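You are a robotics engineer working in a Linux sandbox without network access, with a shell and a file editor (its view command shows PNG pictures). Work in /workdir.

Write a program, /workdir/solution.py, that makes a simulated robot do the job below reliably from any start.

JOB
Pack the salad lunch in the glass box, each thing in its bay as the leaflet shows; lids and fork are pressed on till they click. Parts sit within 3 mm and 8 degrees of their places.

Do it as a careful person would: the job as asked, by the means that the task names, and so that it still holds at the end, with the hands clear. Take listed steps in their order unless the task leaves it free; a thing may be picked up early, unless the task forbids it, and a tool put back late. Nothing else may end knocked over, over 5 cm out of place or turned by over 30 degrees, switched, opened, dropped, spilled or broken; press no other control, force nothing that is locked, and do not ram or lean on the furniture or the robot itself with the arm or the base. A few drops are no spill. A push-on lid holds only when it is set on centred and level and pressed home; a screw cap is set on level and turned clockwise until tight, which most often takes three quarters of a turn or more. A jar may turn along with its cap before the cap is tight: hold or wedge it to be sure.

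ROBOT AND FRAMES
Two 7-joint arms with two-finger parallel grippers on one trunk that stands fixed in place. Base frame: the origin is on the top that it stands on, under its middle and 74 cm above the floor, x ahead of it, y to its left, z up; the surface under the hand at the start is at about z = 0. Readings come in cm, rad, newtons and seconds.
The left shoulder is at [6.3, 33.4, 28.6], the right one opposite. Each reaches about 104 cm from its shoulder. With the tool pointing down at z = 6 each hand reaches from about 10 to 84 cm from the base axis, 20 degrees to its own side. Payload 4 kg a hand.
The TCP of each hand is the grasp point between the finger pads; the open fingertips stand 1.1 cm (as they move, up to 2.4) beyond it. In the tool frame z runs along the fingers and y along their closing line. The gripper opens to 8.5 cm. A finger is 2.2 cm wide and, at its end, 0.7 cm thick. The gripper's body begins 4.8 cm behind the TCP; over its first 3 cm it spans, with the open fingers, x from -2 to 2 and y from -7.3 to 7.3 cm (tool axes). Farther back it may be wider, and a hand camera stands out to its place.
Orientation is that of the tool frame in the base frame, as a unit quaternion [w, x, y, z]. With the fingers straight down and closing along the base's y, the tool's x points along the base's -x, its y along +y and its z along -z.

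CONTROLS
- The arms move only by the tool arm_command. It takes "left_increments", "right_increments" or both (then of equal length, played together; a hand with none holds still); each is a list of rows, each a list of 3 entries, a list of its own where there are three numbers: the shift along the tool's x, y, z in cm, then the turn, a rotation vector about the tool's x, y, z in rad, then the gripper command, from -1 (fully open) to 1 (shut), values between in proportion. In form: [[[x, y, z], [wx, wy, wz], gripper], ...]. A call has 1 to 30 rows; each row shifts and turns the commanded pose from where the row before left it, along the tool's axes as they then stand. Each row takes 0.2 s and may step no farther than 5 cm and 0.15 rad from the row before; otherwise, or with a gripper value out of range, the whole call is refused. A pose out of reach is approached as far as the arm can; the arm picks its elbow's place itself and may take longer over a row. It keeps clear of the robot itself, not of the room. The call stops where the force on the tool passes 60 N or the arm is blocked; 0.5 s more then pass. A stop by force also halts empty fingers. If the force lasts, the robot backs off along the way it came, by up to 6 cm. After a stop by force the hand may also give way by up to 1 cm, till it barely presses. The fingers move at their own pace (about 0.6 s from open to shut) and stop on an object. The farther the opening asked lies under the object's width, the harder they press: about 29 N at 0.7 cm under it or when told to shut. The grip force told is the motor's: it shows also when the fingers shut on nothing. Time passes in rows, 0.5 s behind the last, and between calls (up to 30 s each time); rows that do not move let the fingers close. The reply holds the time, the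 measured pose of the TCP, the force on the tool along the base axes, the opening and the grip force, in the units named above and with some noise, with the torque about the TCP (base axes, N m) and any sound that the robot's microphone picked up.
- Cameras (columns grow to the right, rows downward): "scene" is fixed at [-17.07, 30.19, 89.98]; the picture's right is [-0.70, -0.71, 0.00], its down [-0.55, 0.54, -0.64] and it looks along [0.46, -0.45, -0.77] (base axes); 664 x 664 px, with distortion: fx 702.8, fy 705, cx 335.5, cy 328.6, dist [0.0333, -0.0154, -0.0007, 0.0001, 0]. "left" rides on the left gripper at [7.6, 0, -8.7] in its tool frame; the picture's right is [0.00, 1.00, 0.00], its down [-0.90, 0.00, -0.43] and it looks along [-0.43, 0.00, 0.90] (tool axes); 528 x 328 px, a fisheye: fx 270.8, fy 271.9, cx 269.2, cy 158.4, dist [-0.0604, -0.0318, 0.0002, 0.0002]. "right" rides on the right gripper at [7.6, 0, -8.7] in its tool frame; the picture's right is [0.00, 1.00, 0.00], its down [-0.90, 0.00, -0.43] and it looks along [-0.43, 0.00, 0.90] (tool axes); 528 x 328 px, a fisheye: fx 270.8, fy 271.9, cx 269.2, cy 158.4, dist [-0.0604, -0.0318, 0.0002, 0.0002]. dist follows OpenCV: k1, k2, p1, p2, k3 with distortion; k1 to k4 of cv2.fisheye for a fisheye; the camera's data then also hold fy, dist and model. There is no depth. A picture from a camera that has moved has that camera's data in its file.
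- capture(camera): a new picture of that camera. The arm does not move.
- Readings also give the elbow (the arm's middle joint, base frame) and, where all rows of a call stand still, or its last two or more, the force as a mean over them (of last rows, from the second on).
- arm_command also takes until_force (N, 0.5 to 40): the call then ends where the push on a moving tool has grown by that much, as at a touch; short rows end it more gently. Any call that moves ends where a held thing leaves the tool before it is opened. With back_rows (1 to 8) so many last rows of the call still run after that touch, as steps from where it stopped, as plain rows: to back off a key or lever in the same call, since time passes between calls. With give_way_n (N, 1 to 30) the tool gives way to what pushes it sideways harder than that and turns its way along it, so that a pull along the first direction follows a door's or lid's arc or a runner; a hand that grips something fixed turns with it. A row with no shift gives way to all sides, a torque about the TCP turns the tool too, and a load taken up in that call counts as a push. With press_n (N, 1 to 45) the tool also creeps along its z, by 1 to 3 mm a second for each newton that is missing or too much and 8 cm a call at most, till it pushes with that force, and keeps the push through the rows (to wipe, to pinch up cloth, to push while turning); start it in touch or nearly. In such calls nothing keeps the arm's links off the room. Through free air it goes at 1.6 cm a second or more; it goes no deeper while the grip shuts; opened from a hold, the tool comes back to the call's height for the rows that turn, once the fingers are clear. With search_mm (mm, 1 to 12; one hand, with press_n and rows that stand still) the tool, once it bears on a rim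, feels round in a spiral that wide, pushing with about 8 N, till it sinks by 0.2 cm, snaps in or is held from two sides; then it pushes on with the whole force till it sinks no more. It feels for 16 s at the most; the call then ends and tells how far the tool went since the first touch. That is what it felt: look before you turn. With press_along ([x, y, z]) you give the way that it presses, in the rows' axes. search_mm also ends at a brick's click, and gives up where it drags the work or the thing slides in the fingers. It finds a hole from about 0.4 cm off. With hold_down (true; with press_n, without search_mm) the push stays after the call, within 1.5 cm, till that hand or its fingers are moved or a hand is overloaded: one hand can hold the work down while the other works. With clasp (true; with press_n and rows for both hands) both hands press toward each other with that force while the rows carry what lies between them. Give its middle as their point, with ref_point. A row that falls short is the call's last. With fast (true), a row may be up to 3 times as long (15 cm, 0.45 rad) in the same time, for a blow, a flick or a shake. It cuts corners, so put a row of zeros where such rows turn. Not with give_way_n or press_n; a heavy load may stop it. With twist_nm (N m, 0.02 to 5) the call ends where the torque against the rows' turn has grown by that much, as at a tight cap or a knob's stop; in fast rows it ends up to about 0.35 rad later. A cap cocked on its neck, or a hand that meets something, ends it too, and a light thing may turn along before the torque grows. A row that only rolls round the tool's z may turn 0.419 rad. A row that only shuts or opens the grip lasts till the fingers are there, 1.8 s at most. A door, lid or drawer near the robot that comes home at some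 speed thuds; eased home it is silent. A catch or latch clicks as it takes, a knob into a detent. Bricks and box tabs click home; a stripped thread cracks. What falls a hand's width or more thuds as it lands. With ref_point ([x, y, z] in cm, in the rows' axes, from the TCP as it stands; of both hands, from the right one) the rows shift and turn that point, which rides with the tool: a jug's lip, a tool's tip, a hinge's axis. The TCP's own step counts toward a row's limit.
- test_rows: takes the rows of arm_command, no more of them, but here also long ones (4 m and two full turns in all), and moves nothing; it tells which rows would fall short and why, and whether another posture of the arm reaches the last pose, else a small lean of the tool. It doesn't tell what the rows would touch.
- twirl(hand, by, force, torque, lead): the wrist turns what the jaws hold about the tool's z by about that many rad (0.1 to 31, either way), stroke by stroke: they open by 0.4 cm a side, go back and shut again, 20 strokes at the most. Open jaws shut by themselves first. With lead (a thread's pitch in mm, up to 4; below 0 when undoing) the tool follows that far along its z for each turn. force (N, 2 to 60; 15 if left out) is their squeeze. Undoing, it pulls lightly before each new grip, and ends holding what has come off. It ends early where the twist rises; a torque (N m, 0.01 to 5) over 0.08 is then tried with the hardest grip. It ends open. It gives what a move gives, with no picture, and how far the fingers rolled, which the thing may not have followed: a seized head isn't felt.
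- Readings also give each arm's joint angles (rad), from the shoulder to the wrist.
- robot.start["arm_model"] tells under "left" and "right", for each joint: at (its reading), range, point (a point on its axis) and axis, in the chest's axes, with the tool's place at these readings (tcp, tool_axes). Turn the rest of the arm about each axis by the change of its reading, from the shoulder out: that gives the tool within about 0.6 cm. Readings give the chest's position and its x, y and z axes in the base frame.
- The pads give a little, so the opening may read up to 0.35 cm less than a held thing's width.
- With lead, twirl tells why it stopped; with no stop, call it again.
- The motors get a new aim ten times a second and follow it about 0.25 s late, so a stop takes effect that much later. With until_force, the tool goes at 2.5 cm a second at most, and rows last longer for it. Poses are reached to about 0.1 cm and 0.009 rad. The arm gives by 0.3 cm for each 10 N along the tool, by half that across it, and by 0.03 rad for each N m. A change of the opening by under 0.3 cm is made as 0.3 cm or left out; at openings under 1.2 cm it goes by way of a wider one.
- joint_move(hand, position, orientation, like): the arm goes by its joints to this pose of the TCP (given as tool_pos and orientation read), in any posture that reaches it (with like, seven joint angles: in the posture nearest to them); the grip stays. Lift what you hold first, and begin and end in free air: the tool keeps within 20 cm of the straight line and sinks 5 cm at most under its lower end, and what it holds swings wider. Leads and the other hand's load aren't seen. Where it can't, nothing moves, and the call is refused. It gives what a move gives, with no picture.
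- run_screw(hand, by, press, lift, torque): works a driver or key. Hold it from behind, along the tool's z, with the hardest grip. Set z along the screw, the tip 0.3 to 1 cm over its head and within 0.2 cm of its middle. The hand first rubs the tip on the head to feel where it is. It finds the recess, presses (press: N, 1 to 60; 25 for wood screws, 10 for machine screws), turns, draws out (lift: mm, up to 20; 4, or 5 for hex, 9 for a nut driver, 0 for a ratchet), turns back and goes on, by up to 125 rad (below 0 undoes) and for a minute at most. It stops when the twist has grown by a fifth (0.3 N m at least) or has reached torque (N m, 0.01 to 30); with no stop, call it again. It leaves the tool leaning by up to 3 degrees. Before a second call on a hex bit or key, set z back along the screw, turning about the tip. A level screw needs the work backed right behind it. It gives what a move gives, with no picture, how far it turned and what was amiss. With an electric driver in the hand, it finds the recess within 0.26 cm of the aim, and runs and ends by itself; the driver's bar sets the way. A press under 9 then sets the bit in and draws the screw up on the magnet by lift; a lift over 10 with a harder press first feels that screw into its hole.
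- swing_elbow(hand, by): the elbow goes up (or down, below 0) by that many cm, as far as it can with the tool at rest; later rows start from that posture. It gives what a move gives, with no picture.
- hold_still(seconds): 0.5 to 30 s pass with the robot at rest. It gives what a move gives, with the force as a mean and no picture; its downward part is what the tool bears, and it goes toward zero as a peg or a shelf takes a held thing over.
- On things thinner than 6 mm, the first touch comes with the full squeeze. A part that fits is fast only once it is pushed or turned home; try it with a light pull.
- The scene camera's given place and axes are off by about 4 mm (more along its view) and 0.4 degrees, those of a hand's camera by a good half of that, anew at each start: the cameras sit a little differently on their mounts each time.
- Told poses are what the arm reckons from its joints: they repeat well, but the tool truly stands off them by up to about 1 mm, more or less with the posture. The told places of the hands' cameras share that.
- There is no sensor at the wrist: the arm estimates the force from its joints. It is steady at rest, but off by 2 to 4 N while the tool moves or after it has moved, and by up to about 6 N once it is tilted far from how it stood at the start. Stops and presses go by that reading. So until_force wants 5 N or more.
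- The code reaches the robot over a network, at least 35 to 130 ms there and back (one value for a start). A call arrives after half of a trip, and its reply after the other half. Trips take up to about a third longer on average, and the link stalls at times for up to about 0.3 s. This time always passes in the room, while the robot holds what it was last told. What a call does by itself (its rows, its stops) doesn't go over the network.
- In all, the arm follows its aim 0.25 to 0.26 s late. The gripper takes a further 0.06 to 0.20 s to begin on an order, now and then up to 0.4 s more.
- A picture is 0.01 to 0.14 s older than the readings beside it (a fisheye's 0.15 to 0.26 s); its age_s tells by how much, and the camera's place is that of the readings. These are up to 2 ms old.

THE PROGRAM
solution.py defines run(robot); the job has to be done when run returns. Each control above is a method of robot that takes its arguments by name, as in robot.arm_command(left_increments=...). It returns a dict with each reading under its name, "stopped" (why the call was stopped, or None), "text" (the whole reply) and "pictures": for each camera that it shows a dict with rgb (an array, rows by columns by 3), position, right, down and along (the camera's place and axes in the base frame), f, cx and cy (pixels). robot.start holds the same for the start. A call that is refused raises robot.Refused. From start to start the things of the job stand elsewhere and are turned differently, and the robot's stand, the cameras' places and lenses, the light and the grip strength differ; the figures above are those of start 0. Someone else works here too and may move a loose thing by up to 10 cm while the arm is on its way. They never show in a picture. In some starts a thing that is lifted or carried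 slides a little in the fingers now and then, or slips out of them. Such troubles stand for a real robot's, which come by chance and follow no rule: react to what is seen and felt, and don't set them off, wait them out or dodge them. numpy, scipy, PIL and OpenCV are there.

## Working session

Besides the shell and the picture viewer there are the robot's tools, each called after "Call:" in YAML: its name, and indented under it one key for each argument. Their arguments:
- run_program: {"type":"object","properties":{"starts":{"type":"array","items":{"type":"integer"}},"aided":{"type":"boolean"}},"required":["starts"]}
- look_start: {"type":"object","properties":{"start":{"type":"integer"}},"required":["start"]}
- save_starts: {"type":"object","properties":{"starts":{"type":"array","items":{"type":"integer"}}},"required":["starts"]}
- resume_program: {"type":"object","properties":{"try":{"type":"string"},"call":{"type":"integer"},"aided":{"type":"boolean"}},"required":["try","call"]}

Start 0 reads:
time: 0.0
left_tool_pos: [45.96, -0.01, 36.22]
left_orientation: [0.0, 0.0, 1.0, 0.0]
left_force: [0.0, 0.0, 0.0]
left_ft_torque: [0.0, 0.0, 0.0]
left_opening: 8.52
left_gripper_force: 0.0
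left_joint angles: [0.696, 0.506, 0.019, 1.007, -0.009, 1.628, 2.461]
left_elbow: [22.0, 20.29, 65.4]
right_tool_pos: [48.39, -42.72, 30.62]
right_orientation: [0.002, 0.001, 1.0, 0.0]
right_force: [0.0, 0.0, 0.0]
right_ft_torque: [0.0, 0.0, 0.0]
right_opening: 8.52
right_gripper_force: 0.1
right_joint angles: [0.499, 0.449, 1.115, 1.515, -0.407, 1.428, -2.508]
right_elbow: [22.9, -24.8, 66.19]
chest position: [0.01, 0.0, 28.59]
chest axes: [[1.0, -0.0004, 0.0], [0.0004, 1.0, 0.0], [0.0, 0.0, 1.0]]
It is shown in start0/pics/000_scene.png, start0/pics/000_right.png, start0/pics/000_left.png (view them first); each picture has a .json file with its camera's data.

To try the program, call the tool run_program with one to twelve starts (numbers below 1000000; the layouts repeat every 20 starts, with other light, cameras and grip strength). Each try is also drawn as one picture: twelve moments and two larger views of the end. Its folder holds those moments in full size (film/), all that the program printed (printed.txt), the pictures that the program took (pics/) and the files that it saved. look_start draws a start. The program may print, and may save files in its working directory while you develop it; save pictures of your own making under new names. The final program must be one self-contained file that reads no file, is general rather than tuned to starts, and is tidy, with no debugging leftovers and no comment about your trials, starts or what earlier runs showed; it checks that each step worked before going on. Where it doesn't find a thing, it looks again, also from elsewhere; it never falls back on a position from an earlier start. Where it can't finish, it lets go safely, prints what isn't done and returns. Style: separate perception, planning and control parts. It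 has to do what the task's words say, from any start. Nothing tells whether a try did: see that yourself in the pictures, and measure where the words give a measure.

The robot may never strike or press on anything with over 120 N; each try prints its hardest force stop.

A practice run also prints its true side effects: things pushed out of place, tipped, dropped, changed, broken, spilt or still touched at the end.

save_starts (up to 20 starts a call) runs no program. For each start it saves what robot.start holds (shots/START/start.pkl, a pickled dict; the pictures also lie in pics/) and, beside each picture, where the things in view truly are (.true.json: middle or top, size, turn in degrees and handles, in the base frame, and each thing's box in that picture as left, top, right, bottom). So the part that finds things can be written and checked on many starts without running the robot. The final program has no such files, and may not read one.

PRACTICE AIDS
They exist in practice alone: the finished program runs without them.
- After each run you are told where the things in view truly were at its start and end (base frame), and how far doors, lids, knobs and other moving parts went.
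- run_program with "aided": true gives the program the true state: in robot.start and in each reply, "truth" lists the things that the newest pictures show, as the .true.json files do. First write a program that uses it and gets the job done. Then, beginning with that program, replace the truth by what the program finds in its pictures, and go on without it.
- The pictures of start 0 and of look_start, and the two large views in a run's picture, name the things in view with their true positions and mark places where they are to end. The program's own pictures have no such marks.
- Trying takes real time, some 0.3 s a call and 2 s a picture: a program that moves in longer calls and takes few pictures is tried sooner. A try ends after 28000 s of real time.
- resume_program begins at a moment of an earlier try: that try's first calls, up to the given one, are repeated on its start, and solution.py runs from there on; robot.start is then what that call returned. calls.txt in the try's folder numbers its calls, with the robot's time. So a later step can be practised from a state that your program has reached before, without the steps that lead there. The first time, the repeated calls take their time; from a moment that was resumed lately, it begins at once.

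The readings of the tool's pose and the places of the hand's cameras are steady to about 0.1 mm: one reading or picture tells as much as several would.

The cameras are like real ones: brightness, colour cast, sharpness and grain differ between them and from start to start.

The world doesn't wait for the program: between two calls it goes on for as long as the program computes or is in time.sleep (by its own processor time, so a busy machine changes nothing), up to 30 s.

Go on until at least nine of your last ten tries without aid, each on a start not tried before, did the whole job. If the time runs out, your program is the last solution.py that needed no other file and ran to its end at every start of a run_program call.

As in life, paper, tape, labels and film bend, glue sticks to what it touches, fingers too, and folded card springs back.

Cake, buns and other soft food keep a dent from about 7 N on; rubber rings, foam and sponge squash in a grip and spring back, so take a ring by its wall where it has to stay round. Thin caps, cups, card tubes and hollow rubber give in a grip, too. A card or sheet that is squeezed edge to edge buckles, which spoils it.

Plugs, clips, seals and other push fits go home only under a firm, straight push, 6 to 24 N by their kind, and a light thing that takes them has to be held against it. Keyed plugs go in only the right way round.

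```bash
cd /workdir; ls -laR . | head -50; cat start0/pics/*.json; nproc; python3 -c "import cv2,scipy,numpy;print(cv2.__version__,scipy.__version__,numpy.__version__)"; pip list 2>/dev/null
```

```text
.:
total 16
drwxr-xr-x  4 agent agent 4096 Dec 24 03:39 .
drwxr-xr-x 22 root  root  4096 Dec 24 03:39 ..
drwxr-xr-x  2 agent agent 4096 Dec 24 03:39 pics
drwxr-xr-x  3 agent agent 4096 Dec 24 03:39 start0

./pics:
total 8
drwxr-xr-x 2 agent agent 4096 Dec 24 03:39 .
drwxr-xr-x 4 agent agent 4096 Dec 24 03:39 ..

./start0:
total 12
drwxr-xr-x 3 agent agent 4096 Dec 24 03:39 .
drwxr-xr-x 4 agent agent 4096 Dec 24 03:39 ..
drwxr-xr-x 2 agent agent 4096 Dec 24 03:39 pics

./start0/pics:
total 1100
drwxr-xr-x 2 agent agent   4096 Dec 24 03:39 .
drwxr-xr-x 3 agent agent   4096 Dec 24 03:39 ..
-rw-r--r-- 1 agent agent    269 Jan  1  1970 000_left.json
-rw-r--r-- 1 agent agent 249828 Jan  1  1970 000_left.png
-rw-r--r-- 1 agent agent    270 Jan  1  1970 000_right.json
-rw-r--r-- 1 agent agent 255176 Jan  1  1970 000_right.png
-rw-r--r-- 1 agent agent    276 Jan  1  1970 000_scene.json
-rw-r--r-- 1 agent agent 596339 Jan  1  1970 000_scene.png
{"position": [38.4, -0.01, 44.95], "right": [-0.0006, 1.0, 0.0022], "down": [0.9033, -0.0003, 0.4291], "along": [0.4291, 0.0023, -0.9033], "f": 270.8, "cx": 269.2, "cy": 158.4, "fy": 271.9, "dist": [-0.0604, -0.0318, 0.0002, 0.0002], "model": "fisheye", "age_s": 0.183}{"position": [40.87, -42.67, 39.34], "right": [0.0008, 1.0, 0.0024], "down": [0.9018, -0.0018, 0.4321], "along": [0.4321, 0.0018, -0.9018], "f": 270.8, "cx": 269.2, "cy": 158.4, "fy": 271.9, "dist": [-0.0604, -0.0318, 0.0002, 0.0002], "model": "fisheye", "age_s": 0.204}{"position": [-17.07, 30.19, 89.98], "right": [-0.7005, -0.7136, 0.0], "down": [-0.5483, 0.5382, -0.6401], "along":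 [0.4568, -0.4484, -0.7683], "f": 702.8, "cx": 335.5, "cy": 328.6, "fy": 705.0, "dist": [0.0333, -0.0154, -0.0007, 0.0001, 0], "model": "radial", "age_s": 0.116}2
4.12.0 1.16.1 2.3.5
```

View /workdir/start0/pics/000_scene.png

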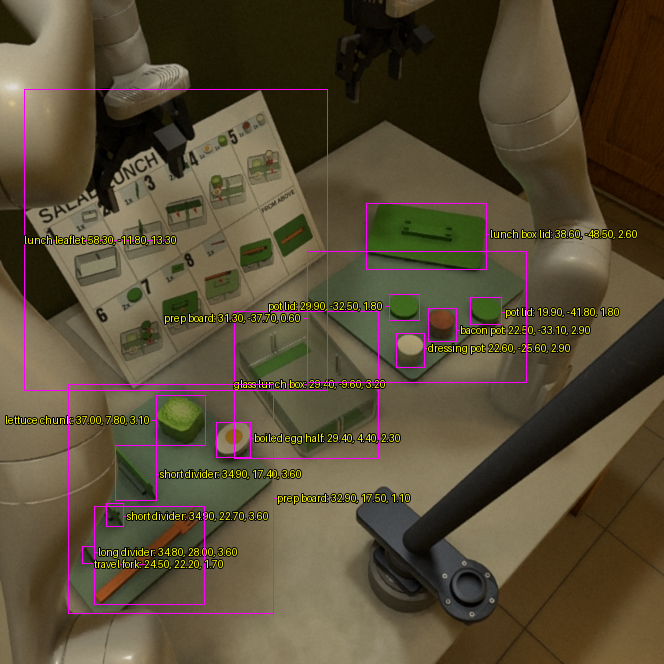

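View /workdir/start0/pics/000_right.png

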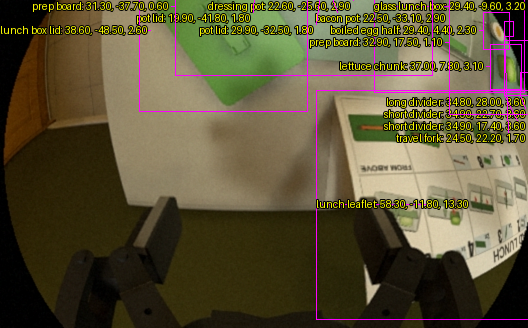

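View /workdir/start0/pics/000_left.png

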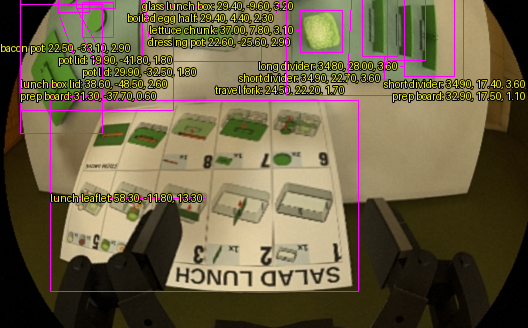

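Call:
save_starts:
  starts: [0,1,2,3,4,5,6,7,8,9,10,11,12,13,14,15,16,17,18,19]

```text
shots/0: start.pkl, pics/000_scene.true.json, pics/000_right.true.json, pics/000_left.true.json
shots/1: start.pkl, pics/000_scene.true.json, pics/000_right.true.json, pics/000_left.true.json
shots/2: start.pkl, pics/000_scene.true.json, pics/000_right.true.json, pics/000_left.true.json
shots/3: start.pkl, pics/000_scene.true.json, pics/000_right.true.json, pics/000_left.true.json
shots/4: start.pkl, pics/000_scene.true.json, pics/000_right.true.json, pics/000_left.true.json
shots/5: start.pkl, pics/000_scene.true.json, pics/000_right.true.json, pics/000_left.true.json
shots/6: start.pkl, pics/000_scene.true.json, pics/000_right.true.json, pics/000_left.true.json
shots/7: start.pkl, pics/000_scene.true.json, pics/000_right.true.json, pics/000_left.true.json
shots/8: start.pkl, pics/000_scene.true.json, pics/000_right.true.json, pics/000_left.true.json
shots/9: start.pkl, pics/000_scene.true.json, pics/000_right.true.json, pics/000_left.true.json
shots/10: start.pkl, pics/000_scene.true.json, pics/000_right.true.json, pics/000_left.true.json
shots/11: start.pkl, pics/000_scene.true.json, pics/000_right.true.json, pics/000_left.true.json
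shots/12: start.pkl, pics/000_scene.true.json, pics/000_right.true.json, pics/000_left.true.json
shots/13: start.pkl, pics/000_scene.true.json, pics/000_right.true.json, pics/000_left.true.json
shots/14: start.pkl, pics/000_scene.true.json, pics/000_right.true.json, pics/000_left.true.json
shots/15: start.pkl, pics/000_scene.true.json, pics/000_right.true.json, pics/000_left.true.json
shots/16: start.pkl, pics/000_scene.true.json, pics/000_right.true.json, pics/000_left.true.json
shots/17: start.pkl, pics/000_scene.true.json, pics/000_right.true.json, pics/000_left.true.json
shots/18: start.pkl, pics/000_scene.true.json, pics/000_right.true.json, pics/000_left.true.json
shots/19: start.pkl, pics/000_scene.true.json, pics/000_right.true.json, pics/000_left.true.json
```

Call:
look_start:
  start: 1

```text
time: 0.0
left_tool_pos: [44.46, 11.87, 30.05]
left_orientation: [0.0, 0.001, 1.0, -0.001]
left_force: [0.0, 0.0, 0.0]
left_ft_torque: [0.0, 0.0, 0.0]
left_opening: 8.52
left_gripper_force: 0.1
left_joint angles: [0.0, 0.415, -0.745, 1.473, 0.281, 1.363, 2.381]
left_elbow: [22.6, 33.72, 67.3]
right_tool_pos: [45.23, -30.09, 32.18]
right_orientation: [0.001, 0.0, 1.0, 0.0]
right_force: [0.0, 0.0, 0.0]
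right_ft_torque: [0.0, 0.0, 0.0]
right_opening: 8.52
right_gripper_force: 0.1
right_joint angles: [-0.805, 0.613, -1.508, 1.55, 0.611, 1.55, 2.438]
right_elbow: [21.63, -50.79, 63.4]
chest position: [-0.02, 0.0, 28.59]
chest axes: [[1.0, -0.0004, 0.0], [0.0004, 1.0, 0.0], [0.0, 0.0, 1.0]]
pictures: runs/002_start1/pics/000_scene.png, runs/002_start1/pics/000_right.png, runs/002_start1/pics/000_left.png
```

```bash
cd /workdir; ls . runs shots/0 shots/0/pics; cat shots/0/pics/000_scene.true.json; python3 -c "
import pickle
s=pickle.load(open('shots/0/start.pkl','rb'))
for k,v in s.items():
    if k=='pictures':
        for c,p in v.items(): print(c,{a:(b.shape if a=='rgb' else b) for a,b in p.items()})
    else: print(k,v)
"
```

```text
.:
pics
runs
shots
start0

runs:
002_start1

shots/0:
pics
start.pkl

shots/0/pics:
000_left.json
000_left.png
000_left.true.json
000_right.json
000_right.png
000_right.true.json
000_scene.json
000_scene.png
000_scene.true.json
{"time_s": 0.0, "things": [{"name": "glass lunch box", "centre": [29.4, -9.6, 3.2], "size": [20.0, 13.4, 6.3], "yaw": 170.0, "tilt": 0, "foot_top_z": [0.0, 6.3], "box": [234, 311, 378, 458]}, {"name": "long divider", "centre": [34.8, 28.0, 3.6], "size": [12.3, 1.1, 4.8], "yaw": 1.0, "tilt": 0, "foot_top_z": [1.2, 6.0], "box": [82, 546, 94, 563]}, {"name": "short divider", "centre": [34.9, 22.7, 3.6], "size": [9.2, 0.3, 4.8], "yaw": 1.0, "tilt": 0, "foot_top_z": [1.2, 6.0], "box": [106, 503, 123, 526]}, {"name": "short divider", "centre": [34.9, 17.4, 3.6], "size": [9.2, 0.3, 4.8], "yaw": 1.0, "tilt": 0, "foot_top_z": [1.2, 6.0], "box": [115, 445, 156, 500]}, {"name": "lettuce chunk", "centre": [37.0, 7.8, 3.1], "size": [5.5, 5.0, 3.8], "yaw": 16.0, "tilt": 0, "foot_top_z": [1.2, 5.0], "box": [156, 395, 205, 445]},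 {"name": "boiled egg half", "centre": [29.4, 4.4, 2.3], "size": [5.5, 4.3, 2.2], "yaw": 101.0, "tilt": 0, "foot_top_z": [1.2, 3.4], "box": [216, 422, 250, 457]}, {"name": "dressing pot", "centre": [22.6, -25.6, 2.9], "size": [4.3, 4.3, 3.4], "yaw": -91.0, "tilt": 0, "foot_top_z": [1.2, 4.6], "box": [396, 333, 424, 367]}, {"name": "bacon pot", "centre": [22.5, -33.1, 2.9], "size": [4.3, 4.3, 3.4], "yaw": -91.0, "tilt": 0, "foot_top_z": [1.2, 4.6], "box": [428, 308, 456, 341]}, {"name": "pot lid", "centre": [19.9, -41.8, 1.8], "size": [5.0, 5.0, 1.1], "yaw": -26.0, "tilt": 0, "foot_top_z": [1.2, 2.3], "box": [470, 297, 501, 324]}, {"name": "pot lid", "centre": [29.9, -32.5, 1.8], "size": [5.0, 5.0, 1.1], "yaw": 86.0, "tilt": 0, "foot_top_z": [1.2, 2.3], "box": [389, 294, 419, 320]}, {"name": "lunch box lid", "centre": [38.6, -48.5, 2.6], "size": [20.4, 13.8, 2.7], "yaw": -147.0, "tilt": 0, "foot_top_z": [1.2, 3.9], "box": [366, 203, 486, 269]}, {"name": "travel fork", "centre": [24.5, 22.2, 1.7], "size": [16.0, 2.2, 0.9], "yaw": -87.0, "tilt": 0, "foot_top_z": [1.2, 2.1], "box": [94, 506, 204, 604]}, {"name": "lunch leaflet", "centre": [58.3, -11.8, 13.3], "size": [42.0, 19.3, 26.5], "yaw": -89.0, "tilt": 0, "foot_top_z": [0.0, 26.5], "box": [24, 89, 327, 390]}, {"name": "prep board", "centre": [31.3, -37.7, 0.6], "size": [30.0, 25.0, 1.2], "yaw": -91.0, "tilt": 0, "foot_top_z": [0.0, 1.2], "box": [307, 251, 526, 382]}, {"name": "prep board", "centre": [32.9, 17.5, 1.1], "size": [28.0, 23.0, 2.2], "yaw": -89.0, "tilt": 0, "foot_top_z": [0.0, 2.2], "box": [68, 384, 273, 613]}]}stopped None
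text time: 0.0
left_tool_pos: [45.96, -0.01, 36.22]
left_orientation: [0.0, 0.0, 1.0, 0.0]
left_force: [0.0, 0.0, 0.0]
left_ft_torque: [0.0, 0.0, 0.0]
left_opening: 8.52
left_gripper_force: 0.0
left_joint angles: [0.696, 0.506, 0.019, 1.007, -0.009, 1.628, 2.461]
left_elbow: [22.0, 20.29, 65.4]
right_tool_pos: [48.39, -42.72, 30.62]
right_orientation: [0.002, 0.001, 1.0, 0.0]
right_force: [0.0, 0.0, 0.0]
right_ft_torque: [0.0, 0.0, 0.0]
right_opening: 8.52
right_gripper_force: 0.1
right_joint angles: [0.499, 0.449, 1.115, 1.515, -0.407, 1.428, -2.508]
right_elbow: [22.9, -24.8, 66.19]
chest position: [0.01, 0.0, 28.59]
chest axes: [[1.0, -0.0004, 0.0], [0.0004, 1.0, 0.0], [0.0, 0.0, 1.0]]
time 0.0
left_tool_pos [45.96, -0.01, 36.22]
left_orientation [0.0, 0.0, 1.0, 0.0]
left_force [0.0, 0.0, 0.0]
left_ft_torque [0.0, 0.0, 0.0]
left_opening 8.52
left_gripper_force 0.0
left_joint angles [0.696, 0.506, 0.019, 1.007, -0.009, 1.628, 2.461]
left_elbow [22.0, 20.29, 65.4]
right_tool_pos [48.39, -42.72, 30.62]
right_orientation [0.002, 0.001, 1.0, 0.0]
right_force [0.0, 0.0, 0.0]
right_ft_torque [0.0, 0.0, 0.0]
right_opening 8.52
right_gripper_force 0.1
right_joint angles [0.499, 0.449, 1.115, 1.515, -0.407, 1.428, -2.508]
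right_elbow [22.9, -24.8, 66.19]
chest position [0.01, 0.0, 28.59]
chest axes [[1.0, -0.0004, 0.0], [0.0004, 1.0, 0.0], [0.0, 0.0, 1.0]]
scene {'position': array([-17.07,  30.19,  89.98]), 'right': array([-0.7005, -0.7136,  0.    ]), 'down': array([-0.5483,  0.5382, -0.6401]), 'along': array([ 0.4568, -0.4484, -0.7683]), 'f': 702.8, 'cx': 335.5, 'cy': 328.6, 'fy': 705.0, 'dist': array([ 0.0333, -0.0154, -0.0007,  0.0001,  0.    ]), 'model': 'radial', 'age_s': 0.116, 'rgb': (664, 664, 3)}
right {'position': array([ 40.87, -42.67,  39.34]), 'right': array([8.0e-04, 1.0e+00, 2.4e-03]), 'down': array([ 0.9018, -0.0018,  0.4321]), 'along': array([ 0.4321,  0.0018, -0.9018]), 'f': 270.8, 'cx': 269.2, 'cy': 158.4, 'fy': 271.9, 'dist': array([-0.0604, -0.0318,  0.0002,  0.0002]), 'model': 'fisheye', 'age_s': 0.204, 'rgb': (328, 528, 3)}
left {'position': array([ 3.840e+01, -1.000e-02,  4.495e+01]), 'right': array([-6.0e-04,  1.0e+00,  2.2e-03]), 'down': array([ 9.033e-01, -3.000e-04,  4.291e-01]), 'along': array([ 0.4291,  0.0023, -0.9033]), 'f': 270.8, 'cx': 269.2, 'cy': 158.4, 'fy': 271.9, 'dist': array([-0.0604, -0.0318,  0.0002,  0.0002]), 'model': 'fisheye', 'age_s': 0.183, 'rgb': (328, 528, 3)}
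arm_model {'left': {'at': [0.69674, 0.50702, 0.01833, 1.00636, -0.00908, 1.62874, 2.46057], 'range': [[-3.05433, 3.05433], [-2.19911, 2.19911], [-3.05433, 3.05433], [0.03491, 2.53073], [-3.05433, 3.05433], [-2.04204, 2.04204], [-3.05433, 3.05433]], 'point': [[6.0, 33.0, -12.83], [6.34, 33.41, 0.0], [14.59, 27.35, 18.4], [22.02, 20.3, 36.78], [37.79, 6.7, 37.97], [45.99, 0.02, 38.58], [45.97, 0.01, 21.83]], 'axis': [[0.0, 0.0, -1.0], [0.6417, 0.7669, 0.0], [0.3724, -0.3116, 0.8742], [0.6293, 0.7771, 0.0089], [0.7755, -0.6287, 0.0574], [0.6297, 0.7768, -0.0001], [-0.0004, 0.0002, -1.0]], 'slides': [False, False, False, False, False, False, False], 'tcp': [45.97, 0.02, 7.63], 'tool_axes': [[-1.0, 0.0002, 0.0004], [0.0002, 1.0, 0.0002], [-0.0004, 0.0002, -1.0]]}, 'right': {'at': [0.49899, 0.44907, 1.11544, 1.51547, -0.40701, 1.42768, -2.50874], 'range': [[-3.05433, 3.05433], [-2.19911, 2.19911], [-3.05433, 3.05433], [0.03491, 2.53073], [-3.05433, 3.05433], [-2.04204, 2.04204], [-3.05433, 3.05433]], 'point': [[6.0, -33.0, -12.83], [6.26, -33.47, 0.0], [14.58, -29.66, 18.96], [22.92, -24.8, 37.66], [39.86, -36.53, 34.47], [48.32, -42.73, 32.98], [48.38, -42.71, 16.24]], 'axis': [[0.0, 0.0, 1.0], [-0.4785, 0.8781, 0.0], [-0.3813, -0.2078, -0.9008], [0.5, 0.7733, -0.3899], [-0.7975, 0.5866, 0.1408], [0.5928, 0.8054, 0.0022], [-0.0027, -0.0007, 1.0]], 'slides': [False, False, False, False, False, False, False], 'tcp': [48.42, -42.7, 2.03], 'tool_axes': [[-1.0, 0.0017, -0.0027], [0.0017, 1.0, 0.0007], [0.0027, 0.0007, -1.0]]}}
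```

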